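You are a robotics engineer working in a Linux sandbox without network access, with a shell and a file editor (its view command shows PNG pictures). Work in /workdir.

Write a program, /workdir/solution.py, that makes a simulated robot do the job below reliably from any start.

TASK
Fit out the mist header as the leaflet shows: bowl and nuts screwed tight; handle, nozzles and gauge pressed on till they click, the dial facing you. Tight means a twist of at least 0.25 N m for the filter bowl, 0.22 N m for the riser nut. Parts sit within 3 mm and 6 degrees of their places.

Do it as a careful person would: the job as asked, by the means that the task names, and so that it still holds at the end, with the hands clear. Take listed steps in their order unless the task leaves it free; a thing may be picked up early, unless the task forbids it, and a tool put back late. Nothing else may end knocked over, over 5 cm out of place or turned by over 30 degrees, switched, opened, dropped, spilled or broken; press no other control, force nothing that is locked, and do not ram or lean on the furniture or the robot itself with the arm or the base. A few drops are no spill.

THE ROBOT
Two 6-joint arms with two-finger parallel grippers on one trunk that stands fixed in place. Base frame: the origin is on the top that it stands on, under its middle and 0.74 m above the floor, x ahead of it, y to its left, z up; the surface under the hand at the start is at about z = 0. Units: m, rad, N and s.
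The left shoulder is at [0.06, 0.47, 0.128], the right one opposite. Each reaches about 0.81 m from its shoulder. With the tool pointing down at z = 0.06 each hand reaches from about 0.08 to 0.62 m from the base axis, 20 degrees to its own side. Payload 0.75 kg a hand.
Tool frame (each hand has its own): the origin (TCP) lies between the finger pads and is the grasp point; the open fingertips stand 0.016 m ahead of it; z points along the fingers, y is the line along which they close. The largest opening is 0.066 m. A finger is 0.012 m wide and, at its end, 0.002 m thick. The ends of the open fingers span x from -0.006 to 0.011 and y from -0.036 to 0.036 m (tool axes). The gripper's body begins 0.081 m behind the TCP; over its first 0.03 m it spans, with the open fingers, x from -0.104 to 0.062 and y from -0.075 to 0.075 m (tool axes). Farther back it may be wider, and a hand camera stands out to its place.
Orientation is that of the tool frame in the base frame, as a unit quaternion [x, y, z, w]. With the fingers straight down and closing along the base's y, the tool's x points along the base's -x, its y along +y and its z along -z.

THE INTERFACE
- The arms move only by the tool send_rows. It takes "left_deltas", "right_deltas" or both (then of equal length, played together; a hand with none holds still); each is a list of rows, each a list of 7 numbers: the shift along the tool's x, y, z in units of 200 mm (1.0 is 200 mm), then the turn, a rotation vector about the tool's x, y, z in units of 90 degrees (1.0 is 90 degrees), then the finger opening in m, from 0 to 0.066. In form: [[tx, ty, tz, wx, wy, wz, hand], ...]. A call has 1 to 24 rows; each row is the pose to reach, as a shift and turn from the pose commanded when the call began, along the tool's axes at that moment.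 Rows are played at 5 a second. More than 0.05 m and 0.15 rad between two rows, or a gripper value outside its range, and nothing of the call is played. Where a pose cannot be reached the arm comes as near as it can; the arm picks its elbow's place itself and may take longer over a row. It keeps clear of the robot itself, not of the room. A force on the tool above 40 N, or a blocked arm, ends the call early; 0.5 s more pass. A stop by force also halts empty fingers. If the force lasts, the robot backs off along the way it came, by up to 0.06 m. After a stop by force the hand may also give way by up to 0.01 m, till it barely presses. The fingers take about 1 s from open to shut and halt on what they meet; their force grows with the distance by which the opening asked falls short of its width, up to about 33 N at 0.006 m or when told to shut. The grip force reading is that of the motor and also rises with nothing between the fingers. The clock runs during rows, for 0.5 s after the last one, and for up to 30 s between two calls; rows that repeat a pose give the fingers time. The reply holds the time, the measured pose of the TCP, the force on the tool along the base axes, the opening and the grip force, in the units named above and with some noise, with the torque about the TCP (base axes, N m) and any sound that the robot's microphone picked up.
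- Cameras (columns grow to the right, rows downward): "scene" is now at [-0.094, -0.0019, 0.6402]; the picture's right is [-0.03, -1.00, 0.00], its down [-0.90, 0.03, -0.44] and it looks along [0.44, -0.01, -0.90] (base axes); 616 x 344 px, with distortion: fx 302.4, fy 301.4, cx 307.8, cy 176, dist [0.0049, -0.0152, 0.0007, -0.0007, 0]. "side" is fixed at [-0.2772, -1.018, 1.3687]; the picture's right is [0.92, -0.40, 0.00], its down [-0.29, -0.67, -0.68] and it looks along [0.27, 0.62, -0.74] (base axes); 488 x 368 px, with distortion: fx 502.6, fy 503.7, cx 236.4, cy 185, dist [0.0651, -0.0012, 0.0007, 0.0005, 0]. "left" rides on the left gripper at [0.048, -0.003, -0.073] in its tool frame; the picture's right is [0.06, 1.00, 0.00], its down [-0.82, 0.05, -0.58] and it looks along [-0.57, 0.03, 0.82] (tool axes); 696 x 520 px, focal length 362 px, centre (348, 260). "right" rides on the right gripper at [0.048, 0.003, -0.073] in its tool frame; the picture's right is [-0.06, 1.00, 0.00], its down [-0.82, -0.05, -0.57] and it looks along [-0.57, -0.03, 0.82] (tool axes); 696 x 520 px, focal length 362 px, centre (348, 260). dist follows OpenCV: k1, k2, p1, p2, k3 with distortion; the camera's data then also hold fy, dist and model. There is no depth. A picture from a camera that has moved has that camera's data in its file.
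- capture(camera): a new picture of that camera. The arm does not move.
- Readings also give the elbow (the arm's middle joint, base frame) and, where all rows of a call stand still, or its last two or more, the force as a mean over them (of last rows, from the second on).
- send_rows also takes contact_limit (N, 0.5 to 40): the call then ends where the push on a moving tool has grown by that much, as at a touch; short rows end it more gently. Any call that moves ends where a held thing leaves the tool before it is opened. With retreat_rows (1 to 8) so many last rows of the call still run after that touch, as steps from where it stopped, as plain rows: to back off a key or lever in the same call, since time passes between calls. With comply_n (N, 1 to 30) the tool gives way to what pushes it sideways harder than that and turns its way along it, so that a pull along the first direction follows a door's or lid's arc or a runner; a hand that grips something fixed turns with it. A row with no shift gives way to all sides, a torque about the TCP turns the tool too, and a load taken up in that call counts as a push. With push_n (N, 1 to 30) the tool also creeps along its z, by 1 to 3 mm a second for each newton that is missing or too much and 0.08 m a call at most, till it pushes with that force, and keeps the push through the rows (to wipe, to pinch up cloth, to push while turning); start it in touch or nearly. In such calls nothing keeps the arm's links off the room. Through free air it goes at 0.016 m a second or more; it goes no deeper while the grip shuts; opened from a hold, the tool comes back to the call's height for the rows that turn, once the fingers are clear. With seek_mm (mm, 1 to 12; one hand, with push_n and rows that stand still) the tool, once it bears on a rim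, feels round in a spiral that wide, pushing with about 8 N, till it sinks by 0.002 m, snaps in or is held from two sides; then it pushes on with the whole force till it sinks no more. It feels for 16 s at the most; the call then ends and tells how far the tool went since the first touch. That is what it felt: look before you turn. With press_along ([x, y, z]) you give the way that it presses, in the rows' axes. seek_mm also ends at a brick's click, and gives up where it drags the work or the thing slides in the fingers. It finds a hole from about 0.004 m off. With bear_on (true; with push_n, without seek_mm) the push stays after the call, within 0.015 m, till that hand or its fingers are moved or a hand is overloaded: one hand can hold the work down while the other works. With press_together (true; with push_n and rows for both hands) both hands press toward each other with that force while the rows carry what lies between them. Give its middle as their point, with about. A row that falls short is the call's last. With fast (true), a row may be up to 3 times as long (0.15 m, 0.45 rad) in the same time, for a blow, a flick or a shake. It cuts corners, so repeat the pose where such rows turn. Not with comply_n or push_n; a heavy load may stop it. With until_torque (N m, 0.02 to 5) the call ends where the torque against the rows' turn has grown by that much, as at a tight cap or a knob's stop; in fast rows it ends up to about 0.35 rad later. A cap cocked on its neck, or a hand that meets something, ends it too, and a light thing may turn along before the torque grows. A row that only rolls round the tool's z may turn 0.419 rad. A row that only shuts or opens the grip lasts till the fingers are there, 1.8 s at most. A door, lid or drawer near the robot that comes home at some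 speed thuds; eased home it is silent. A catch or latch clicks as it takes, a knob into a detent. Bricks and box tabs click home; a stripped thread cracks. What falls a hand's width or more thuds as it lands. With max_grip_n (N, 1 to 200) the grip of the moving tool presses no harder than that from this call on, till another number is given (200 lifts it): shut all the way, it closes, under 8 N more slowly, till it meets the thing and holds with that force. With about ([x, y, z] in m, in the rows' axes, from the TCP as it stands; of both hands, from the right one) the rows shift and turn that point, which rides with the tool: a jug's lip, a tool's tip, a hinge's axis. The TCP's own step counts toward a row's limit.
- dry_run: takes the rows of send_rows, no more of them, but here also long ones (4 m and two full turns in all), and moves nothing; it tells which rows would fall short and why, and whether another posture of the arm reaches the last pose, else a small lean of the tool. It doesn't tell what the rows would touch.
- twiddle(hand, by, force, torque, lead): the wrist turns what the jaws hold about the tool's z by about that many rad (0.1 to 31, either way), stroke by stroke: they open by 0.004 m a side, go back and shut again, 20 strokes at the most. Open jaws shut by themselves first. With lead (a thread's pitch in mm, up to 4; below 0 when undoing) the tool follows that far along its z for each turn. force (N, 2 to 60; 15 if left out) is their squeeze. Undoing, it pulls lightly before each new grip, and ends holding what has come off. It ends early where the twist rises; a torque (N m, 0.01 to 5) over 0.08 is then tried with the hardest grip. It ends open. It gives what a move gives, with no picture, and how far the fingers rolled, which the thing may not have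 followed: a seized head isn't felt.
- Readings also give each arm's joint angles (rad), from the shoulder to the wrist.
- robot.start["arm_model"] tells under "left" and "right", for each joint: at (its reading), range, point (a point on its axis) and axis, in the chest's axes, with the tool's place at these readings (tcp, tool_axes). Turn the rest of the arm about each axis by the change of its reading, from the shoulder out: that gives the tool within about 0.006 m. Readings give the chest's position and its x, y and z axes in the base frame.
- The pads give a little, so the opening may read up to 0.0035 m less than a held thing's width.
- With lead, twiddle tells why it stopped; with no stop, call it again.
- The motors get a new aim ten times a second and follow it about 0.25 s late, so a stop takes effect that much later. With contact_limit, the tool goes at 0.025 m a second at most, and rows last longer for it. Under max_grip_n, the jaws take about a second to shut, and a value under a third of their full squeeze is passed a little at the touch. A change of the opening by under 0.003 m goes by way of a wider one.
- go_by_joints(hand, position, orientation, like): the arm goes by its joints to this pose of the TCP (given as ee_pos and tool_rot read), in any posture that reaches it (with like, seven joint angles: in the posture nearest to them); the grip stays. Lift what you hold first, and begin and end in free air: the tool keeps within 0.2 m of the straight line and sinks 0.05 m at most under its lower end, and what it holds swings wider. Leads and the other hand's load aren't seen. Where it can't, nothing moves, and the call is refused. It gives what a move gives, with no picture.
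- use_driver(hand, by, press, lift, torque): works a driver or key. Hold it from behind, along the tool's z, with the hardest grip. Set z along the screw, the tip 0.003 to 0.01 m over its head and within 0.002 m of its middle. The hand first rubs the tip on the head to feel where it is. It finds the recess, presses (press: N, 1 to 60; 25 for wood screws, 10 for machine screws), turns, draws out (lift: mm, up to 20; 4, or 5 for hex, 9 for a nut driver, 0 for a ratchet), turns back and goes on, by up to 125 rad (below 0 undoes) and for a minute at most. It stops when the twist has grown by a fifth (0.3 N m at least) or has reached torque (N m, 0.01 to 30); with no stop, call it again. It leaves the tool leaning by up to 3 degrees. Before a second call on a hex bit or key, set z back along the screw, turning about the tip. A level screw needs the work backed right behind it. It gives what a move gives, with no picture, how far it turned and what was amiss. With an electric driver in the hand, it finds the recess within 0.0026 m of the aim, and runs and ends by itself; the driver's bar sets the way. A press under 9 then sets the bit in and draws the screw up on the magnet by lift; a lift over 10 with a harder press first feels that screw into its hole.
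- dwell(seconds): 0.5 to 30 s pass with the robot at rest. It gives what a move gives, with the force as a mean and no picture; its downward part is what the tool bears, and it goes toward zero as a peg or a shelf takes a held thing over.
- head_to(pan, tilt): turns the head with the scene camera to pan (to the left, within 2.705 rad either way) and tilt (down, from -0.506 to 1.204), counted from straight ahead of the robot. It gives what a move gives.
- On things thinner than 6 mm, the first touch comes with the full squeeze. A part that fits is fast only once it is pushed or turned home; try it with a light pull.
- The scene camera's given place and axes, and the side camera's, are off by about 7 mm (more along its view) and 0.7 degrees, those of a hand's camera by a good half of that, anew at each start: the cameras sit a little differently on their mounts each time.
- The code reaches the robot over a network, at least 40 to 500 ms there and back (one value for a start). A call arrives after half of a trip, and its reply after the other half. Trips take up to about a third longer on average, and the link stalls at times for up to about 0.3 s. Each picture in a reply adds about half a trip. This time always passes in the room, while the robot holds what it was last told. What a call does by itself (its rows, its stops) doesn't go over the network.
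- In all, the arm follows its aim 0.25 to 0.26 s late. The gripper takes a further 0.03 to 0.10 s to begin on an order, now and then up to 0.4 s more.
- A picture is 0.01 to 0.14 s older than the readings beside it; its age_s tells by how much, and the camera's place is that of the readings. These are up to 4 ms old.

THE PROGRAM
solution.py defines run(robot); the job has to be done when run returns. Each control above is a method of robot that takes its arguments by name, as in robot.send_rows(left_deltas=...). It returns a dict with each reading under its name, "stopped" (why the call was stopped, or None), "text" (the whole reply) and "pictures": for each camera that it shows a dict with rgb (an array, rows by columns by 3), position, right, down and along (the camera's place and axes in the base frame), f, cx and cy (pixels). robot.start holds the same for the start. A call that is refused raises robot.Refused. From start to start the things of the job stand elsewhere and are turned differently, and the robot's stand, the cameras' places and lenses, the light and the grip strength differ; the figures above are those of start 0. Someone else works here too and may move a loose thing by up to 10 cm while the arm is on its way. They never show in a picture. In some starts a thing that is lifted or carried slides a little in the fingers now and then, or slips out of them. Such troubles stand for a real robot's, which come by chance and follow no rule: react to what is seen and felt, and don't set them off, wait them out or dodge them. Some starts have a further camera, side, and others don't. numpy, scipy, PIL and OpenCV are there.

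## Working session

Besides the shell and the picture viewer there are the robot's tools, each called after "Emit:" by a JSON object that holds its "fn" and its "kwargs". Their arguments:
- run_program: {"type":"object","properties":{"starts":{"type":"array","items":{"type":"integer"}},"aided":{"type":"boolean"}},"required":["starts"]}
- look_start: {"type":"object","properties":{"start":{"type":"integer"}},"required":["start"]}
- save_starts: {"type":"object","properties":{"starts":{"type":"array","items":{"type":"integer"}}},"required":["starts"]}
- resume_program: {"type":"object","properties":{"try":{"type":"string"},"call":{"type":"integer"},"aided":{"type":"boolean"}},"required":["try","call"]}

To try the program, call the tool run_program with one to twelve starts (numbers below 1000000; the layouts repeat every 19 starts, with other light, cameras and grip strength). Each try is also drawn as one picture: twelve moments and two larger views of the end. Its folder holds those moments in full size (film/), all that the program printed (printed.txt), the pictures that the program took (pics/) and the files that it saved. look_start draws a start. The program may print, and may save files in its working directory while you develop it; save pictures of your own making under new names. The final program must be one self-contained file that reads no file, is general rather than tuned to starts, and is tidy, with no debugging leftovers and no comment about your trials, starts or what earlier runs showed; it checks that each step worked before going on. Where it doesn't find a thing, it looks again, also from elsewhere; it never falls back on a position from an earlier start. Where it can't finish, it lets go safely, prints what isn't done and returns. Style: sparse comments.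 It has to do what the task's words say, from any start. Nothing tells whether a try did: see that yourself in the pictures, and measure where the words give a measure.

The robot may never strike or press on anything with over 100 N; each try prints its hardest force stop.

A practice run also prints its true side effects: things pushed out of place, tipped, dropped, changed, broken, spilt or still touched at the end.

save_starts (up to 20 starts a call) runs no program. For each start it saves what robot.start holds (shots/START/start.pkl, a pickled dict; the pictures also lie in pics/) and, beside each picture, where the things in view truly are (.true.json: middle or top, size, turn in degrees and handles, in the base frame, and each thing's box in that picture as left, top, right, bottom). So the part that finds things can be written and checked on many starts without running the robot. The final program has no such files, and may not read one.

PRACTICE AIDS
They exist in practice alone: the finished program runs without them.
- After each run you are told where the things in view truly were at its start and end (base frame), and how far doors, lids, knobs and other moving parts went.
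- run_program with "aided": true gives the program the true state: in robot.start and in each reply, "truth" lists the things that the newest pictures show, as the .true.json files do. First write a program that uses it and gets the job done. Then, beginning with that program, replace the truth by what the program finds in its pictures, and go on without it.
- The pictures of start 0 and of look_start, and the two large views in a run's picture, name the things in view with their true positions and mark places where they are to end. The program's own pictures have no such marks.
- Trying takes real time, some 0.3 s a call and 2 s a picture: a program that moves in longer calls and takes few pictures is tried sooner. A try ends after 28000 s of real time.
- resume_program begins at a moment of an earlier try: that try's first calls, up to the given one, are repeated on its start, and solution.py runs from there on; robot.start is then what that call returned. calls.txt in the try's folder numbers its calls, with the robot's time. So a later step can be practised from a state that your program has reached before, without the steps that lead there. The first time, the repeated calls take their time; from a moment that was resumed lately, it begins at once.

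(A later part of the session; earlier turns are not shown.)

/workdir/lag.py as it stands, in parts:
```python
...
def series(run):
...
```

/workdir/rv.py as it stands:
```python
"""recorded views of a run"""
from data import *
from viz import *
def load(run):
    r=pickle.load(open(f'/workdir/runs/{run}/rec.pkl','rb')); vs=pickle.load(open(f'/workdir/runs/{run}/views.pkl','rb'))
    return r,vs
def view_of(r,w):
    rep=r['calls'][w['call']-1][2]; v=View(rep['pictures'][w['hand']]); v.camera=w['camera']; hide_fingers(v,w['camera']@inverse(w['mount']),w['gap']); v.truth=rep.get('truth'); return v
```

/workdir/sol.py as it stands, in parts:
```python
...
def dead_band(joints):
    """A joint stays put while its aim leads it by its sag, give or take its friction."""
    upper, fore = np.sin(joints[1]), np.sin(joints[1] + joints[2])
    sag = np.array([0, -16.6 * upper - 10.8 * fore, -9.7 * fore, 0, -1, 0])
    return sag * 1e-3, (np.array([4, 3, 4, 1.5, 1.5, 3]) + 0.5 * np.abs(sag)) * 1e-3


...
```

View /workdir/runs/017_start13/film.png

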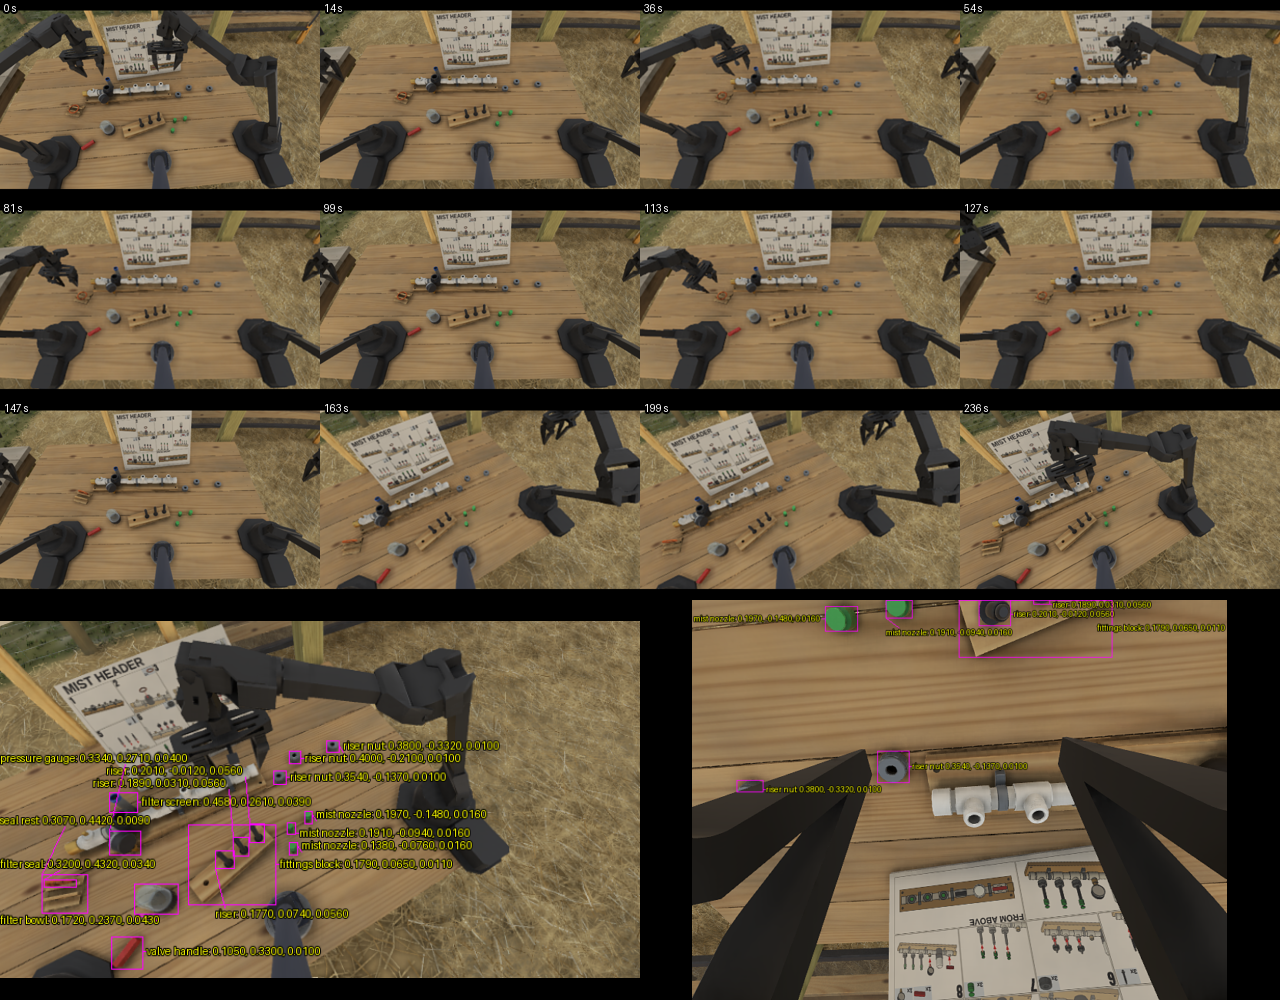

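```bash
cd /workdir && free -g; grep -n "" runs/017_start2/log.txt | sed -n '/MOVE gauge/,$p' | cut -d: -f2- | cut -c1-200 | head -150
```

```text
               total        used        free      shared  buff/cache   available
Mem:               3           0           3           0           0           3
Swap:              0           0           0
[837 1528] === MOVE gauge left x -25 from [175.8 -80.4   0.1] to False tilt 14 yaw -165
[842 1541] check gauge True kept 0.64/195 [-1.3 -1.   2.   0.   0.  -1.7] [175.4 -82.9   2.3]
[845 1547] !!! TROUBLE the fingers didn't get round the gauge
[847 1550] === MOVE gauge left x -25 from [175.4 -82.9   2.3] to False tilt -7 yaw 15
[852 1562] check gauge True kept 0.72/205 [ 0.7  1.4  1.3  0.   0.  -0.1] [178.7 -81.6   3.3]
[858 1571] load True 0.53/121 0.57/127 [ 0.1 -0.1  0.9  0.2  0.  -0.2] gap 23.2 TRUE [180. -86.] z32 tilt0 yaw16.0 is [178.1 -80.8  34.6]
[862 1586] self True 0.63/116 [-0.4  0.1 -0.   0.   0.1 -0. ]
[862 1586] load True 0.50/108 0.65/137 [-1.6  1.   2.2 -0.4 -0.1 -0.1] gap 23.2 TRUE [389.  29.] z86 tilt0 yaw-90.0 is [385.3  32.9  86.5]
[864 1589] self True 0.62/116 [-0.1 -0.1 -0.3 -0.1  0.  -0. ]
[864 1589] load True 0.72/140 0.72/140 [-0.   0.1  0.  -0.  -0.  -0.1] gap 23.2 TRUE [391.  27.] z80 tilt0 yaw-90.0 is [386.9  31.1  80.4]
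[865 1592]   down [0.7 1.9 4.6] foot 76.0 [ 4.3 -5.2  7.3]
[867 1595]   down [1.6 0.9 2.8] foot 76.0 [ 4.2 -3.7  4.6]
[868 1597]   down [1.4 0.4 8.8] foot 75.9 [ 1.5 -0.8  5. ]
[870 1599]   down [0.8 0.9 4.2] foot 75.4 [ 2.5 -1.8  8.5]
[872 1602]   down [0.7 0.5 4. ] foot 75.6 [ 2.1 -3.   5.7]
[875 1605] self True 0.64/116 [-0.1  0.1 -0.2 -0.1  0.   0.2]
[875 1605] load True 0.77/150 0.77/153 [-0.3  0.1 -0.5 -0.2 -0.  -0. ] gap 23.2 TRUE [392.  27.] z83 tilt3 yaw-90.0 is [388.   30.1  84.1]
[877 1608] self True 0.65/121 [-0.5  1.1 -0.   0.1  0.1 -0.2]
[877 1608] load True 0.72/143 0.74/148 [ 0.   0.1 -0.1 -0.1  0.   0. ] gap 23.2 TRUE [390.  28.] z80 tilt3 yaw-90.0 is [386.2  31.2  81.3]
[878 1611]   down [1.9 1.7 3.5] foot 75.8 [ 0.9 -0.4  5.4]
[879 1612]   down [1.7 0.3 8.8] foot 75.6 [ 4.4 -4.1  7.5]
[881 1615]   down [1.8 1.4 3.5] foot 76.0 [ 6.4 -8.3  2.5]
[882 1617]   down [1.5 1.4 8.8] foot 75.8 [ 3.6 -4.   8.7]
[884 1620]   down [ 2.5 -0.3  4.2] foot 76.9 [ 4.2 -6.   0.2]
[886 1623]   down [0.5 1.  3. ] foot 75.5 [ 6.4 -8.   2.7]
[887 1624]   down [-0.4  1.1  8.8] foot 75.3 [ 4.4 -5.4  8.2]
[890 1628] self True 0.65/105 [ 0.7 -0.9  0.5 -0.2 -0.1  0.1]
[890 1628] load True 0.65/136 0.66/144 [-0.2  0.2 -0.4 -0.2 -0.  -0.1] gap 23.2 TRUE [389.  25.] z93 tilt5 yaw-90.0 is [386.1  27.8  94.6]
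[892 1631] self True 0.66/112 [-0.2  0.1  0.  -0.   0.1 -0. ]
[892 1631] load True 0.72/145 0.73/146 [-0.   0.   0.  -0.  -0.  -0.1] gap 23.2 TRUE [389.  27.] z77 tilt6 yaw-90.0 is [386.   29.7  80.1]
[893 1634]   down [-2.  -0.2  5.3] foot 76.4 [ 2.7 -5.1  7.9]
[895 1636]   down [0.4 0.8 3.8] foot 76.4 [ 2.1 -1.4  8.8]
[896 1638]   down [0.1 0.8 9. ] foot 76.5 [-1.1  1.3  4.6]
[898 1641]   down [ 0.2 -0.4  2.6] foot 75.6 [ 0.1 -2.3  6.8]
[899 1642]   down [-0.2 -0.   9. ] foot 75.7 [ 2.9 -6.   4.5]
[901 1645]   down [0.3 1.1 2.6] foot 76.5 [ 5.1 -5.4  3.4]
[902 1647]   down [ 0.2 -0.6  8.1] foot 75.7 [ 2.  -2.8 12. ]
[905 1650] self True 0.56/107 [ 0.   0.4 -0.2 -0.  -0.   0.1]
[905 1650] load True 0.69/149 0.68/151 [-0.5  0.1 -0.6 -0.1 -0.  -0.1] gap 23.2 TRUE [393.  30.] z86 tilt10 yaw-90.0 is [389.5  31.7  89.6]
[907 1653] self True 0.64/122 [-0.1 -0.3 -0.3 -0.1  0.  -0.1]
[907 1653] load True 0.72/150 0.72/152 [ 0.   0.1 -0.  -0.1  0.  -0. ] gap 23.2 TRUE [391.  31.] z74 tilt11 yaw-90.0 is [387.1  32.3  77.8]
[908 1656]   down [1.5 3.6 6.5] foot 75.3 [ 5.1 -5.   7.4]
[910 1659]   down [0.8 2.2 4.2] foot 75.2 [-2.4  2.7  6.1]
[912 1662]   down [1.9 2.8 0.6] foot 71.2 [ 4.6 -3.3  2.4]
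[913 1663]   down [ 1.5  4.3 -1.9] foot 62.1 [1.1 0.2 3.4]
[914 1664]   press foot 61.5 [-5.2  9.6 -1.9]
[915 1666]   press foot 59.0 [1.9 0.2 4.1]
[916 1667]   press foot 58.2 [ 4.4 -4.4  9.9]
[917 1668]   press foot 57.4 [ 4.3 -3.9 11.2]
[918 1669]   press foot 56.4 [ 4.4 -4.5 12. ]
[919 1670]   press foot 55.6 [ 4.  -4.3 12.7]
[920 1672]   press foot 55.0 [ 3.9 -5.6 14.7]
[921 1674] !!! TROUBLE the gauge didn't go on
[925 1689] load True 0.46/101 0.57/131 [-0.4  0.  -4.2 -0.1  0.3  0.2] gap 23.2 TRUE [222. 120.] z14 tilt30 yaw31.0 is [227.6 128.1  21.1]
[927 1694]   down [-1.5  0.8  1.6] foot -1.4 [1.2 0.1 1.6]
[928 1696]   down [-1.4  0.8  2.4] foot -3.6 [-0.3  0.4  4.2]
[929 1697]   down [-0.4  0.8  4.8] foot -4.2 [-0.9  1.6  8.3]
[933 1702] check gauge False GONE 0.01/3 [0. 0. 0. 0. 0. 0.] [228. 128.   0.]
[933 1702] !!! TROUBLE the gauge didn't stay where it was set down
[939 1716] found gauge(234,158) missing []
[939 1716] === MOVE gauge left x -25 from [234.2 158.4  -0. ] to False tilt 14 yaw -131
[942 1726] check gauge False kept 0.31/76 [0. 0. 0. 0. 0. 0.] [234.2 158.4  -0. ]
[944 1728] check gauge False GONE 0.28/83 [0. 0. 0. 0. 0. 0.] [234.2 158.4  -0. ]
[944 1728] !!! TROUBLE the gauge isn't where it was
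[950 1742] found gauge(234,158) missing []
[950 1742] === MOVE gauge left x -25 from [234.2 158.5  -0. ] to False tilt 14 yaw -131
[953 1752] check gauge False kept 0.31/78 [0. 0. 0. 0. 0. 0.] [234.2 158.5  -0. ]
[955 1755] check gauge False GONE 0.28/84 [0. 0. 0. 0. 0. 0.] [234.2 158.5  -0. ]
[955 1755] !!! TROUBLE the gauge isn't where it was
[961 1768] found gauge(234,158) missing []
[961 1768] === MOVE gauge left x -25 from [234.1 158.4  -0. ] to False tilt 14 yaw -131
[964 1778] check gauge False kept 0.30/77 [0. 0. 0. 0. 0. 0.] [234.1 158.4  -0. ]
[966 1780] check gauge False GONE 0.28/83 [0. 0. 0. 0. 0. 0.] [234.1 158.4  -0. ]
[966 1780] !!! TROUBLE the gauge isn't where it was
[966 1780] cpu 229.372825479
```

```bash
cd /workdir && grep -B12 -A8 "TROUBLE" runs/017_start6/log.txt | cut -c1-200 | head -50; echo ------; tail -32 runs/017_start3/log.txt | cut -c1-200
```

```text
[56 125] self True 0.79/569 [ 0.2 -0.1 -0.7  0.   0.1 -0. ]
[56 125] load True 0.81/227 0.81/227 [0.2 0.  0.1 0.  0.2 0. ] gap 23.8 TRUE [290. 154.] z94 tilt0 yaw156.0 is [290.5 138.   93.3]
[58 127] self True 0.79/577 [-0.1  0.2  0.4  0.  -0.   0. ]
[58 127] load True 0.84/240 0.84/240 [ 0.  -0.1 -0.   0.   0.  -0. ] gap 23.8 TRUE [290. 155.] z87 tilt0 yaw156.0 is [290.7 138.9  87. ]
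[59 130]   down [-0.2 -0.  -0.3] foot 77.7 [ 0.5 -0.9  1.9]
[60 131]   down [-0.1 -0.1  0.3] foot 69.0 [0.6 0.1 2.2]
[61 133]   down [-0.  -0.6  1.4] foot 63.4 [ 1.2 -1.3  8.8]
[65 136] self True 0.80/566 [-0.3 -0.1  0.5 -0.  -0.  -0. ]
[65 136] confirm screen 0.99/222 [-0.7  0.  -0.  -0.   0.6 -0. ] TRUE [290. 155.] z64 tilt0 yaw156.0
[65 136] === MOVE bowl left x -105 from [181.8  77.    0.4] to False tilt -0 yaw 75
[67 143] check bowl False GONE 0.08/28 [0. 0. 0. 0. 0. 0.] [181.8  77.    0.4]
[67 143] found bowl(152,106) missing []
[67 143] !!! TROUBLE the bowl isn't where it was
[69 148] === MOVE bowl left x -105 from [152.  105.6   0.3] to False tilt -0 yaw 135
[71 152] check bowl False GONE 0.02/8 [0. 0. 0. 0. 0. 0.] [152.  105.6   0.3]
[71 152] found bowl(119,136) missing []
[71 152] !!! TROUBLE the bowl isn't where it was
[73 157] === MOVE bowl left x -105 from [118.7 135.6   0.1] to False tilt -0 yaw 75
[77 163] check bowl True kept 0.64/252 [-0.3  0.1  0.6  0.   0.   0. ] [118.4 136.2   1.1]
[82 171] load True 0.68/314 0.68/315 [-0.9 -0.3  0.2  0.4 -0.6  0. ] gap 49.0 TRUE [118. 152.] z31 tilt0 yaw48.0 is [118.2 135.3  31.7]
[85 178] self True 0.84/490 [ 0.2 -0.3 -0.6  0.  -0.  -0. ]
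[85 178] load True 0.76/258 0.78/266 [-0.6  0.1  0.3 -0.2 -1.1 -0. ] gap 49.0 TRUE [289. 154.] z157 tilt0 yaw138.0 is [290.9 137.8 156.9]
[87 181] self True 0.85/506 [-0.2  0.4  0.4  0.   0.   0. ]
[87 181] load True 0.76/265 0.76/264 [-0.2  0.1  0.2 -0.2 -0.2 -0. ] gap 49.0 TRUE [290. 154.] z146 tilt1 yaw138.0 is [291.1 138.3 146. ]
[88 183]   down [-0.3 -0.2  1.2] foot 138.2 [ 1.5 -2.8  1.7]
------
[770 1379] check nozzle True kept 0.82/111 [ 1.1 -0.4  0.3  0.   0.   0. ] [543.9  69.7   0.2]
[776 1387] load True 1.00/73 1.00/74 [-0.9  0.  -0.5  0.  -0.2 -0. ] gap 17.7 TRUE [546.  67.] z27 tilt0 yaw7.0 is [543.1  69.4  25.2]
[778 1393] self True 0.87/332 [-0.3 -0.2  0.2 -0.1 -0.2 -0. ]
[778 1393] load True 1.00/28 1.00/28 [ 0.1 -0.   0.  -0.  -0.   0. ] gap 17.7 TRUE [440. 100.] z171 tilt1 yaw53.0 is [435.8 102.4 171.1]
[780 1395] self True 0.87/362 [-0.5  0.  -0.4  0.1 -0.1 -0. ]
[780 1395] load True 1.00/28 1.00/28 [ 0.  0.  0. -0. -0.  0.] gap 17.7 TRUE [439. 101.] z164 tilt1 yaw53.0 is [435.  102.7 163.8]
[781 1398]   down [-0.5 -0.   2.7] foot 157.6 [ 3.5 -3.5  3.4]
[782 1399]   press foot 156.3 [ 0.1 -1.8  7.4]
[783 1400]   press foot 154.9 [ 1.3 -1.9  8.9]
[784 1402]   press foot 152.2 [ 0.9 -2.3  9.1]
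[785 1403]   < send_rows {} None ['heard: snap']
[785 1403]   press foot 150.1 [ 0.5 -0.5 12.4]
[786 1404]   press foot 149.9 [ 0.1 -1.2 12.1]
[787 1405]   press foot 149.8 [-1.  -0.1 14.2]
[788 1406]   press foot 150.0 [-0.8  0.1 16.1]
[792 1410] self True 0.84/290 [-0.2  0.1  0.3 -0.1 -0.1  0. ]
[792 1410] confirm nozzle 0.98/105 [-0.5 -0.1  0.3 -0.6 -0.4 -0. ] TRUE [440. 100.] z151 tilt1 yaw53.0
[792 1410] === MOVE nozzle right x 120 from [ 321.2 -274.4   -0.2] to False tilt -28 yaw -150
[794 1420] !!! TROUBLE there is no way there
[796 1424] === MOVE nozzle right x 120 from [ 321.2 -274.4   -0.2] to False tilt -28 yaw -150
[796 1424] !!! TROUBLE there is no way there
[798 1428] === MOVE nozzle right x 120 from [ 321.2 -274.4   -0.2] to False tilt -28 yaw -150
[798 1428] !!! TROUBLE there is no way there
[799 1431] === MOVE nozzle right x 120 from [ 321.2 -274.4   -0.2] to False tilt -28 yaw -150
[799 1431] !!! TROUBLE there is no way there
[800 1433] === MOVE nozzle right x 120 from [ 321.2 -274.4   -0.2] to False tilt -28 yaw -150
[800 1433] !!! TROUBLE there is no way there
[801 1436] === MOVE nozzle right x 120 from [ 321.2 -274.4   -0.2] to False tilt -28 yaw -150
[801 1436] !!! TROUBLE there is no way there
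[802 1438] === MOVE nozzle right x 120 from [ 321.2 -274.4   -0.2] to False tilt -28 yaw -150
[802 1438] !!! TROUBLE there is no way there
[802 1438] cpu 235.053729912
```

```bash
cd /workdir && cat t2.py t4.py cal2.py data.py viz.py; grep -n "header" runs/017_start2/log.txt | head -2
```

```text
from rv import *
import sys
run=sys.argv[1]; calls=[int(c) for c in sys.argv[3:]]; k=float(sys.argv[2])
r,vs=load(run); ims=[]
import re
H=[l for l in open(f'runs/{run}/log.txt') if ' header ' in l][0]; h=np.array(re.findall(r'-?\d+\.\d*',H.split('header')[1]),float); H=pose(h[:3]*MM,h[3:]*DEG)
K={k.name:k for k in STEPS}
for i,w in enumerate(vs):
    if w['call'] in calls:
        v=view_of(r,w); tool=w['camera']@inverse(w['mount']); L=[]; held=Shape()
        if w['load']:
            nx=vs[i+1] if i+1<len(vs) and vs[i+1]['load'] else w
            held=K[w['load']].shape.at(tool@nx['held']); L=[outline(v,held)]
        L.append(outline(v,HEADER.at(H),held))
        ims.append(lab(draw(v,L,k),w['call']))
mont(ims,'view/a.png')
from t3 import *
def true_frame(t,H,Ht):
    return H@inverse(Ht)@upright((*t['centre'][:2],t['foot_top_z'][0]),t['yaw']*DEG)
if __name__=='__main__':
  kind=globals()[sys.argv[1]]; ims=[]
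  for run in sys.argv[3:]:
    r,vs=load(run); H=hdr(run); Ht=Hs[int(run.split('start')[1])%19]; c=[]
    for w in vs:
        rep=r['calls'][w['call']-1][2]
        for t in rep.get('truth') or []:
            if NAMES.get(t['name']) is kind:
                f=true_frame(t,H,Ht); d=norm(w['camera'][:3,3]-f[:3,3])
                if d<.19:
                    v=view_of(r,w)
                    if v.shows(v.project(carry(f,Z*kind.height/2)),20): c.append((d,w['call'],v,f))
    c.sort(key=lambda c:c[0]); n=int(sys.argv[2])
    for d,n,v,f in c[::max(len(c)//n,1)][:n]: ims.append(lab(crop(v,[outline(v,kind.shape.at(f),spacing=2)],carry(f,Z*kind.height/2),max(kind.radius,kind.height/2)*1.5),n))
  mont(ims,'view/a.png',4)
from t4 import *
from bundle import bundle
import glob,os
def collect(kind,runs,dmax=.2,n=60):
    c=[]
    for run in runs:
        r,vs=load(run); H=hdr(run); Ht=Hs[int(run.split('start')[1])%19]
        for w in vs:
            rep=r['calls'][w['call']-1][2]; tr=rep.get('truth') or []
            for t in tr:
                if NAMES.get(t['name']) is kind and t['tilt']<=(1 if kind is not NOZZLE else 0):
                    f=true_frame(t,H,Ht); 
                    if kind is GAUGE: f=f@pose((0,GOFF*MM,0))
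                    d=norm(w['camera'][:3,3]-f[:3,3])
                    if d<dmax:
                        v=view_of(r,w)
                        ar=HEADER.at(H)+joined(NAMES[u['name']].shape.at(true_frame(u,H,Ht)) for u in tr if u['name'] in NAMES and u is not t)
                        if v.shows(v.project(carry(f,Z*kind.height/2)),20) and len(outline(v,kind.shape.at(f),ar,3))>40: c.append((d,run+':%d'%w['call'],v,f,ar,t))
    c.sort(key=lambda c:c[0]); return c[:n]
GOFF=0
M={
'NUT':(lambda p:joined([post(p['r0'],p['z0'],p['z1'],'grey'),post(p['r1'],p['z1'],p['z2'],'grey'),post(p['r2'],p['z2'],p['z3'],'grey'),disc(p['rh'],p['z3'],'hole')]),dict(r0=17,z0=.5,z1=14,r1=17.3,z2=18,r2=16.3,z3=19.8,rh=6.5),['z1','z2']),
'NOZZLE':(lambda p:joined([post(p['r0'],p['z0'],p['z1'],'green'),post(1.6,p['z1'],p['z2'],'green'),post(p['r2'],p['z2'],p['z3'],'green')]),dict(r0=9.3,z0=.5,z1=18.1,z2=29.2,r2=8.37,z3=32),[]),
'HANDLE':(lambda p:joined([block((-p['x'],-p['y'],p['z0']),(p['x'],p['y'],p['z1']),'red')]),dict(x=29.7,y=6.6,z0=1,z1=20),[]),
'SCREEN':(lambda p:joined([post(p['r0'],p['z0'],p['z1'],'blue'),post(p['r1'],p['z1'],p['z2'],'mesh'),post(p['r0'],p['z2'],p['z3'],'blue'),disc(p['rh'],p['z3'],'hole')]),dict(r0=12.6,z0=0,z1=7.9,r1=11.43,z2=68.5,z3=76.65,rh=9.3),[]),
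'BOWL':(lambda p:joined([post(p['r0'],p['z0'],p['z1'],'black'),post(p['r1'],p['z1'],p['z2'],'glass'),post(p['r2'],p['z2'],p['z3'],'glass')]),dict(r0=26.5,z0=0,z1=23.6,r1=24.56,z2=74.5,r2=21.6,z3=83.1),[]),
'SEAL':(lambda p:joined([post(p['r0'],p['z0'],p['z1'],'orange'),disc(p['rh'],p['z1'],'wood')]),dict(r0=27.07,z0=1.2,z1=3.7,rh=21),[]),
'RISER':(lambda p:joined([post(p['r0'],p['z0'],p['z1'],'black'),post(p['r1'],p['z1'],p['z2'],'black'),post(p['r2'],p['z2'],p['z3'],'black'),post(p['r3'],p['z3'],p['z4'],'black'),post(p['r4'],p['z4'],p['z5'],'black')]),dict(r0=5.5,z0=0,z1=14,r1=11.1,z2=16.9,r2=5.92,z3=84.1,r3=4.38,z4=91.5,r4=3.2,z5=94.6),[]),
'GAUGE':(lambda p:joined([drum(p['r0'],p['y1'],p['y2'],p['zc'],'black'),drum(p['r1'],p['y0'],p['y1'],p['zc'],'steel'),drum(22.85,p['y0']-.1,p['y0'],p['zc'],'white'),post(p['rs'],p['z0'],p['z1'],'brass'),post(p['rh'],p['z1'],24,'brass'),post(5,24,54,'brass')]),dict(r0=25.14,y1=-7.3,y2=11.3,zc=54.6,r1=25.27,y0=-13.2,rs=5.1,z0=0,z1=15.8,rh=8.5),[]),
}
if __name__=='__main__':
    runs=sys.argv[2:]
    for name in sys.argv[1].split(','):
        kind=globals()[name]; c=collect(kind,runs,.22 if kind.height>.05 else .18); model,P,fixed=M[name]; print(name,len(c),'true height',np.diff(c[0][5]['foot_top_z']),c[0][5].get('size'))
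        W=[doubt(np.eye(4),(.8,.8,.6),(.4,.4,.5))*5 for x in c]
        P,fr=bundle(model,P,fixed,[x[2] for x in c],[x[3] for x in c],[x[4] for x in c],spacing=3,posew=W)
        d=np.array([gap(x[3],f) for x,f in zip(c,fr)]); print('  shift mean',d[:,:3].mean(0)/MM,'sd',d[:,:3].std(0)/MM)
        mont([lab(crop(x[2],[outline(x[2],model(P).at(f),x[4],spacing=2)],carry(f,Z*kind.height/2),max(kind.radius,kind.height/2)*1.5),x[1][4:]) for x,f in list(zip(c,fr))[::max(len(c)//12,1)][:12]],f'view/{name}.png',4)
import pickle
from sol import *
from truth import truth
NAMES={"filter seal":SEAL,"filter screen":SCREEN,"filter bowl":BOWL,"riser":RISER,"riser nut":NUT,"mist nozzle":NOZZLE,"valve handle":HANDLE,"pressure gauge":GAUGE}
HP={(.34,.10):(0,1,4),(.39,0):(2,),(.44,.15):(3,11),(.39,-.05):(5,12),(.29,.05):(6,),(.29,.10):(7,17),(.34,.05):(8,),(.44,0):(9,14),(.39,.05):(10,16,18),(.39,.15):(13,),(.34,0):(15,)}
Hs={s:upright((*p,0),-np.pi/2) for p,l in HP.items() for s in l}
class Fk:
    def __init__(s,st): s.start=st

np.set_printoptions(linewidth=200,suppress=True,precision=2)
def things(s): return [(NAMES[t['name']],upright((*t['centre'][:2],t['foot_top_z'][0]),t['yaw']*DEG)) for t in truth(s%19) if t['name'] in NAMES]
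def scene_views():
    out=[]
    for s in range(19):
        st=pickle.load(open(f'/workdir/shots/{s}/start.pkl','rb')); out.append((s,st['pictures']['scene'],joined(Arm(Fk(st),h).shape for h in('left','right'))))
    for s in (4,9,11,14):
        out+=[(s,p,Shape()) for p in pickle.load(open(f'/workdir/runs/005_start{s}/rec.pkl','rb'))['shots'] if p['cam']=='scene']
    for s,p,arms in out:
        v=View(p); v.free=uncovered(v,arms)>0; H=spot_header(v)
        if H is None: print('NO HEADER',s); continue
        if norm(gap(H,Hs[s])[:3])>.012: print('header off',s,gap(H,Hs[s])*1e3)
        v.camera=Hs[s]@inverse(H)@v.camera
        yield s,v
def hand_views(step=1):
    for x in pickle.load(open('/workdir/partviews.pkl','rb'))[::step]:
        v=View(x['pic']); v.camera=x['tool']@x['M']; hide_fingers(v,x['tool'],.066); yield x['st'],v
from mont import *
def draw(view,lines,k=2,offs=None,box=None):
    im=cv2.resize(np.clip(view.rgb,0,255).astype(np.uint8)[:,:,::-1],None,fx=k,fy=k,interpolation=cv2.INTER_CUBIC)
    im=np.ascontiguousarray(im)
    cols=[(255,0,255),(255,255,0),(0,255,255),(0,255,0)]
    for j,line in enumerate(lines):
        px=line if isinstance(line,np.ndarray) else view.project(line.points)
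        for p in px: cv2.circle(im,tuple(np.round(((p+0.5)*k-0.5)*8).astype(int)),7,cols[j%4],-1,cv2.LINE_AA,3)
    if box is not None:
        x0,y0,x1,y1=[int(max(v,0)*k) for v in box]; im=im[y0:y1,x0:x1]
    return im
2:[7 14] header [386.7   4.1   0.   -0.   -0.  -90.7]
```

```bash
cd /workdir && python3 t2.py 017_start2 1.3 842 852 858 864
```

```text
(no output)
```

View /workdir/view/a.png

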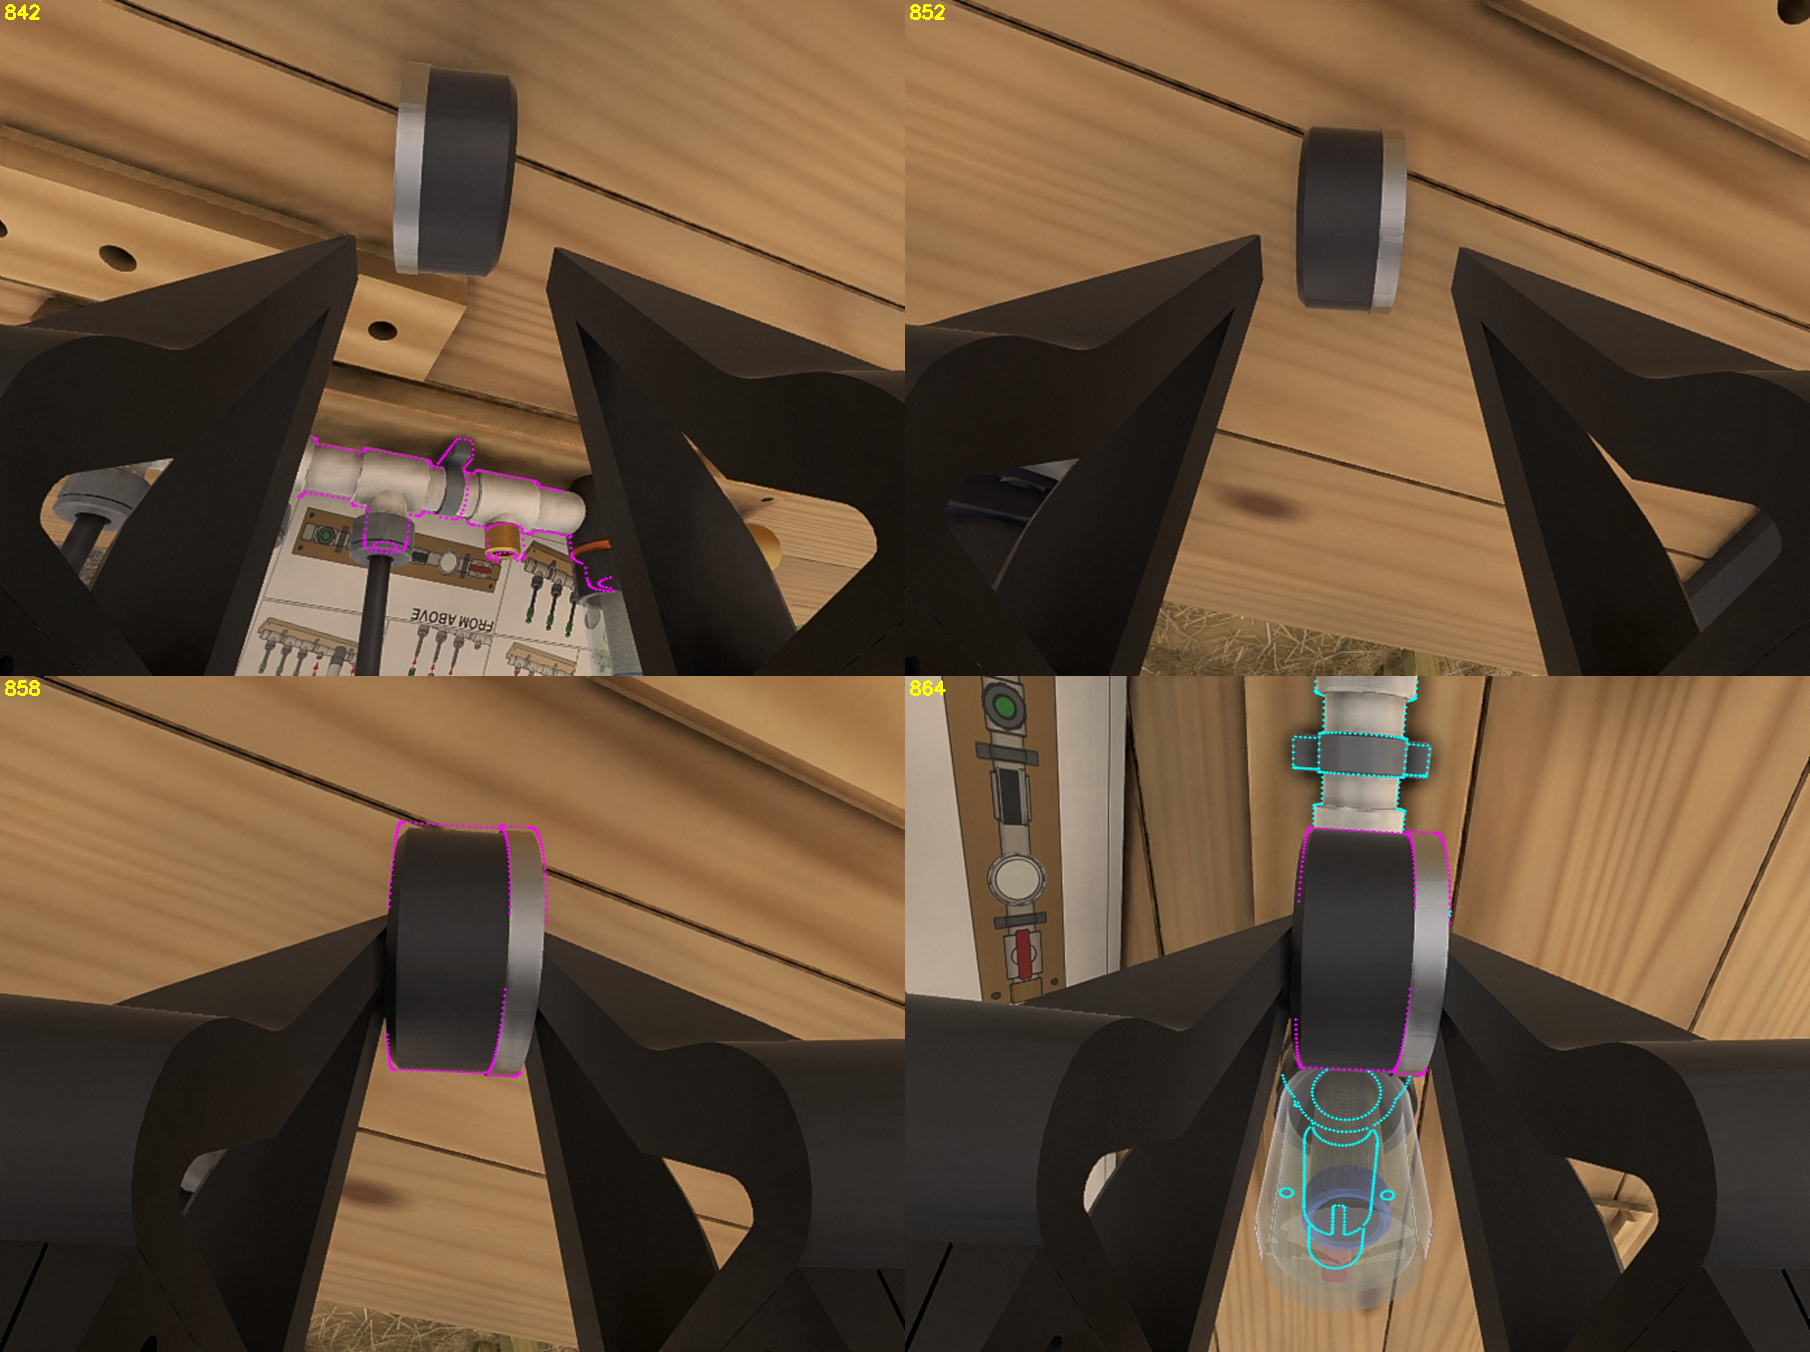

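```bash
cd /workdir && cat t5.py lag5.py; python3 t5.py 017_start2 left 840 848
```

```text
from rv import *
import sys
r,vs=load(sys.argv[1]); h=sys.argv[2]
for i in range(int(sys.argv[3]),int(sys.argv[4])):
    n,k,rep=r['calls'][i]
    if n=="capture": print(i+1,n); continue
    if not isinstance(rep,dict): print(i+1,n,rep); continue
    rows=k.get(h+'_deltas'); R=Rotation.from_quat(rep[h+'_tool_rot']).as_matrix()
    print(i+1,n[:6],len(rows) if rows else '', np.array(rows[-1][:3])*200 if rows else '', '%.3f'%(rows[-1][5]*np.pi/2) if rows else '','yaw %.3f'%yaw_of(R),np.array(rep[h+'_ee_pos'])*1e3,np.array(rep[h+'_force']),np.array(rep[h+'_ft_torque']),'%.1f'%(rep[h+'_finger_gap']*1e3),rep[h+'_finger_force'],rep['stopped'] or '')
from lag import *
def feats(c,q):
    a=q[1]; b=q[1]+q[2]; T=c.forward(q); r=np.array([np.cos(q[0]),np.sin(q[0]),0]); h=T[:3,2]@r
    return np.sin(a),np.sin(b),h
rows=[]
for run in ['006_start2','006_start6','006_start17','007_start2','007_start6','007_start17','008_start2','008_start6','009_start2','010_start2','010_start6','011_start2','011_start6','005_start4','005_start9','005_start11','005_start14']:
    try: S=series(run)
    except Exception as e: print(run,e); continue
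    last={}
    for s in S:
        p=last.get(s['h']); last[s['h']]=s
        if p is None or any(a is None for a in s['aims']) or p['aims'][-1] is None or abs(s['f'][2])>6: continue
        A=np.vstack([p['aims'][-1],s['aims']]); d=np.diff(A,axis=0); went=s['q']-p['q']
        for j in range(6):
            mono=(np.sign(d[-3:,j])==np.sign(d[-1,j])).all()
            if mono and abs(d[-3:,j].sum())>.02 and went[j]*d[-1,j]>0 and abs(went[j])>.008:
                rows.append((run.split('t')[-1]+s['h'][0],j,np.sign(d[-1,j]),(A[-1,j]-s['q'][j])*1e3,*feats(s['chain'],s['q']),abs(d[-1,j])*1e3))
pickle.dump(rows,open('lagrows.pkl','wb'))
for j in range(6):
    R=[r for r in rows if r[1]==j]; M=np.array([r[2:] for r in R]); 
    s,y,sa,sb,h,v=M.T
    cols={0:[s*0+1,s],1:[s*0+1,sa,sb,s,s*sa],2:[s*0+1,sb,s,s*sb]}.get(j,[s*0+1,s])+[s*np.minimum(v,60)/60]
    A=np.array(cols).T; w=np.linalg.lstsq(A,y,rcond=None)[0]; res=y-A@w
    print(j,len(y),w,'rms',res.std().round(2))
    for k in sorted(set(r[0] for r in R)):
        m=np.array([r[0]==k for r in R])
        if m.sum()>5: print('    ',k,m.sum(),'up',res[m&(s>0)].mean().round(1) if (m&(s>0)).any() else None,'down',res[m&(s<0)].mean().round(1) if (m&(s<0)).any() else None,'sd',res[m].std().round(1),end=' |')
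    print()
841 send_r 5 [ 7.49 -9.1  24.57] -0.030 yaw -2.828 [172.1 -98.1 109. ] [-1.9  9.8 -1.5] [-0.04  0.05 -0.05] 40.8 0.1 
842 capture
843 send_r 1 [  0.45  -0.05 -11.95] 0.029 yaw -2.852 [172.8 -99.4 107.6] [  1.2 -11.7   0.1] [0.04 0.05 0.08] 40.8 0.0 
844 send_r 7 [10.68  2.68 43.85] 0.002 yaw -2.854 [ 172.2 -100.1   76.9] [ 0.4 -0.5  1.1] [ 0.02  0.1  -0.05] 40.8 0.1 
845 send_r 2 [4.34 1.52 7.64] 0.009 yaw -2.865 [172.2 -96.6  65.2] [-0.7  9.5 -1.6] [-0.05  0.06 -0.04] 40.8 0.1 
846 send_r 1 [0. 0. 0.] 0.000 yaw -2.865 [172.4 -96.6  66.6] [-0.2  8.9 -0.6] [-0.05  0.03 -0.02] 52.8 0.0 
847 send_r 6 [-17.75  -0.82 -48.  ] -0.010 yaw -2.850 [171.6 -95.  116.3] [-1.5  8.8 -2. ] [-0.12  0.04  0.02] 52.8 0.0 
848 send_r 24 [ -6.03   9.7  -18.1 ] 2.485 yaw 0.945 [168.3 -86.4 126.7] [  0.3 -10.5   1.7] [ 0.01 -0.06  0.09] 40.8 0.1 
```

```bash
cd /workdir && cat lag.py; cat > lag6.py <<'E'
from lag import *
import sys
S=series(sys.argv[1])
for s in S:
    if int(sys.argv[2])<=s['i']<=int(sys.argv[3]) and s['aims'][-1] is not None:
        sag,fr=dead_band(s['q']); print(s['i'],s['h'][0],len(s['aims']),'q',np.round(s['q']*1e3,0),'lead-sag',np.round((s['aims'][-1]-s['q']-sag)*1e3,1),'fr',np.round(fr[:3]*1e3,1))
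E
python3 lag6.py 017_start2 838 870
```

```text
import pickle,sys
from sol import *
from fake import Fake
np.set_printoptions(linewidth=220,suppress=True,precision=1)
def series(run):
    d=pickle.load(open(f'/workdir/runs/{run}/rec.pkl','rb'))
    class F: start=d['start']
    arms={h:Arm(F,h) for h in('left','right')}; aim={h:None for h in arms}; out=[]
    for i,(n,k,r) in enumerate(d['calls']):
        if n=='capture' or isinstance(r,tuple): continue
        for h,a in arms.items():
            rows=None
            if n=='go_by_joints' and k['hand']==h: aim[h]=pose(k['position'],Rotation.from_quat(k['orientation']).as_matrix()); rows=[aim[h]]
            elif n=='send_rows' and h+'_deltas' in k and aim[h] is not None:
                rows=[aim[h]@pose(np.array(w[:3])*.2,np.array(w[3:6])*np.pi/2) for w in k[h+'_deltas']]; aim[h]=rows[-1]
                if r['stopped'] or 'push_n' in k: aim[h]=None
            elif n=='twiddle' and k['hand']==h: aim[h]=None
            elif n=='dwell' and aim[h] is not None: rows=[aim[h]]
            a.read(r)
            if rows is not None and aim[h] is not None: out.append(dict(i=i+1,h=h,aims=np.array([a.chain.solve(w,-.02) for w in rows]),q=a.joints.copy(),t=r['time'],f=a.force,n=n,chain=a.chain))
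    return out
if __name__=='__main__':
    S=series(sys.argv[1]); lo,hi=int(sys.argv[2]),int(sys.argv[3]); p=None
    for s in S:
        if p is not None and lo<=s['i']<=hi: print(s['i'],s['h'][0],len(s['aims']),'daim',(s['aims'][-1]-p['aims'][-1])*1e3,'dq',(s['q']-p['q'])*1e3,'lag',(s['aims'][-1]-s['q'])*1e3)
        p=s
838 l 24 q [-1474.   845.   434.   293.  1850. -1667.] lead-sag [-5.3 24.1 -9.7  8.7 -0.9 -8.4] fr [ 4.  14.4  8.6]
839 l 7 q [-1472.  1062.   342.   284.  1731. -1696.] lead-sag [ -2.8  27.8 -17.4   9.4  -1.8  -8.3] fr [ 4.  15.6  8.8]
841 l 5 q [-1471.  1173.   216.   284.  1749. -1726.] lead-sag [ -0.4  27.2 -18.7  10.3   8.9  -0.6] fr [ 4.  16.   8.8]
843 l 1 q [-1471.  1179.   209.   286.  1747. -1702.] lead-sag [ -7.7 -23.6  37.7   8.1 -17.6  -3.3] fr [ 4.  16.   8.8]
844 l 7 q [-1471.  1139.   389.   279.  1607. -1738.] lead-sag [ -3.    2.5  34.9   8.4 -20.7  -8.7] fr [ 4.  15.9  8.8]
845 l 2 q [-1471.  1138.   429.   281.  1588. -1740.] lead-sag [-7.4 18.3 -5.5  8.8 -1.4 -6.7] fr [ 4.  15.9  8.8]
846 l 1 q [-1472.  1139.   424.   283.  1593. -1740.] lead-sag [-7.1 17.5  0.1  6.8 -6.4 -6.7] fr [ 4.  15.9  8.8]
847 l 6 q [-1472.  1173.   190.   286.  1782. -1696.] lead-sag [ -0.1  47.4 -63.9   7.5  30.1  12.5] fr [ 4.  15.9  8.7]
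848 l 24 q [-1446.  1062.   356.   194.  1712.   789.] lead-sag [ 4.   3.9 -8.3  0.4  6.7  9. ] fr [ 4.  15.6  8.8]
849 l 7 q [-1436.  1059.   342.   168.  1719.  1449.] lead-sag [-3.5  0.7  5.2  4.7 -6.8 -2.1] fr [ 4.  15.6  8.8]
851 l 5 q [-1435.  1202.   134.   169.  1782.  1456.] lead-sag [  0.2 -34.3 106.3   2.9 -62.7  -7.9] fr [ 4.  16.   8.7]
853 l 2 q [-1433.  1145.   260.   171.  1709.  1454.] lead-sag [  3.9 -29.3  47.5   2.5 -22.8 -11.5] fr [ 4.  15.9  8.8]
854 l 7 q [-1432.  1112.   441.   166.  1564.  1431.] lead-sag [ -0.7 -18.3  25.4   5.5 -14.3  -5.4] fr [ 4.  15.8  8.8]
855 l 1 q [-1432.  1112.   443.   166.  1562.  1431.] lead-sag [  0.  -17.4  23.6   6.4 -12.6  -5.4] fr [ 4.  15.8  8.8]
856 l 1 q [-1432.  1110.   445.   166.  1562.  1431.] lead-sag [ -0.1 -16.2  22.    6.3 -12.2  -5.4] fr [ 4.  15.8  8.8]
857 l 4 q [-1431.  1114.   330.   164.  1670.  1445.] lead-sag [ -0.3  31.  -30.3   4.7  10.5   2.9] fr [ 4.  15.8  8.8]
859 l 24 q [-1223.   831.   473.    82.  1773.  -178.] lead-sag [  1.3   1.1   5.8   2.6  -4.3 -12.5] fr [ 4.  14.3  8.7]
860 l 24 q [ -929.   805.   522.   -33.  1691. -2512.] lead-sag [-0.9  6.8 -6.5  1.9  4.  -6.6] fr [ 4.  14.2  8.7]
861 l 5 q [ -928.   857.   623.   -35.  1539. -2505.] lead-sag [-6.  19.3  5.   5.  -7.1  5.9] fr [ 4.  14.7  8.8]
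863 l 2 q [ -928.   861.   637.   -33.  1517. -2496.] lead-sag [-11.3  14.9   9.   11.2  -9.1  -2.3] fr [ 4.  14.7  8.8]
865 l 3 q [ -930.   852.   668.   -28.  1487. -2496.] lead-sag [-9.4  7.3 11.6  8.1 -9.9 -6. ] fr [ 4.  14.6  8.8]
866 l 1 q [ -930.   854.   643.   -26.  1510. -2498.] lead-sag [-9.5 17.  -6.   6.3 -1.8 -6.2] fr [ 4.  14.6  8.8]
867 l 3 q [ -931.   856.   661.   -26.  1492. -2499.] lead-sag [ -9.1  -1.4  19.6   6.3 -11.1  -3.5] fr [ 4.  14.7  8.8]
868 l 3 q [ -931.   839.   693.   -28.  1459. -2496.] lead-sag [-8.9 15.3 10.   8.3  0.3 -3. ] fr [ 4.  14.6  8.8]
869 l 1 q [ -931.   857.   645.   -26.  1504. -2498.] lead-sag [ -9.3  23.7 -24.4   6.   11.1  -7.6] fr [ 4.  14.7  8.8]
870 l 3 q [ -933.   861.   654.   -26.  1491. -2498.] lead-sag [ -8.   17.6  17.4   6.4 -10.9  -1.6] fr [ 4.  14.7  8.8]
```

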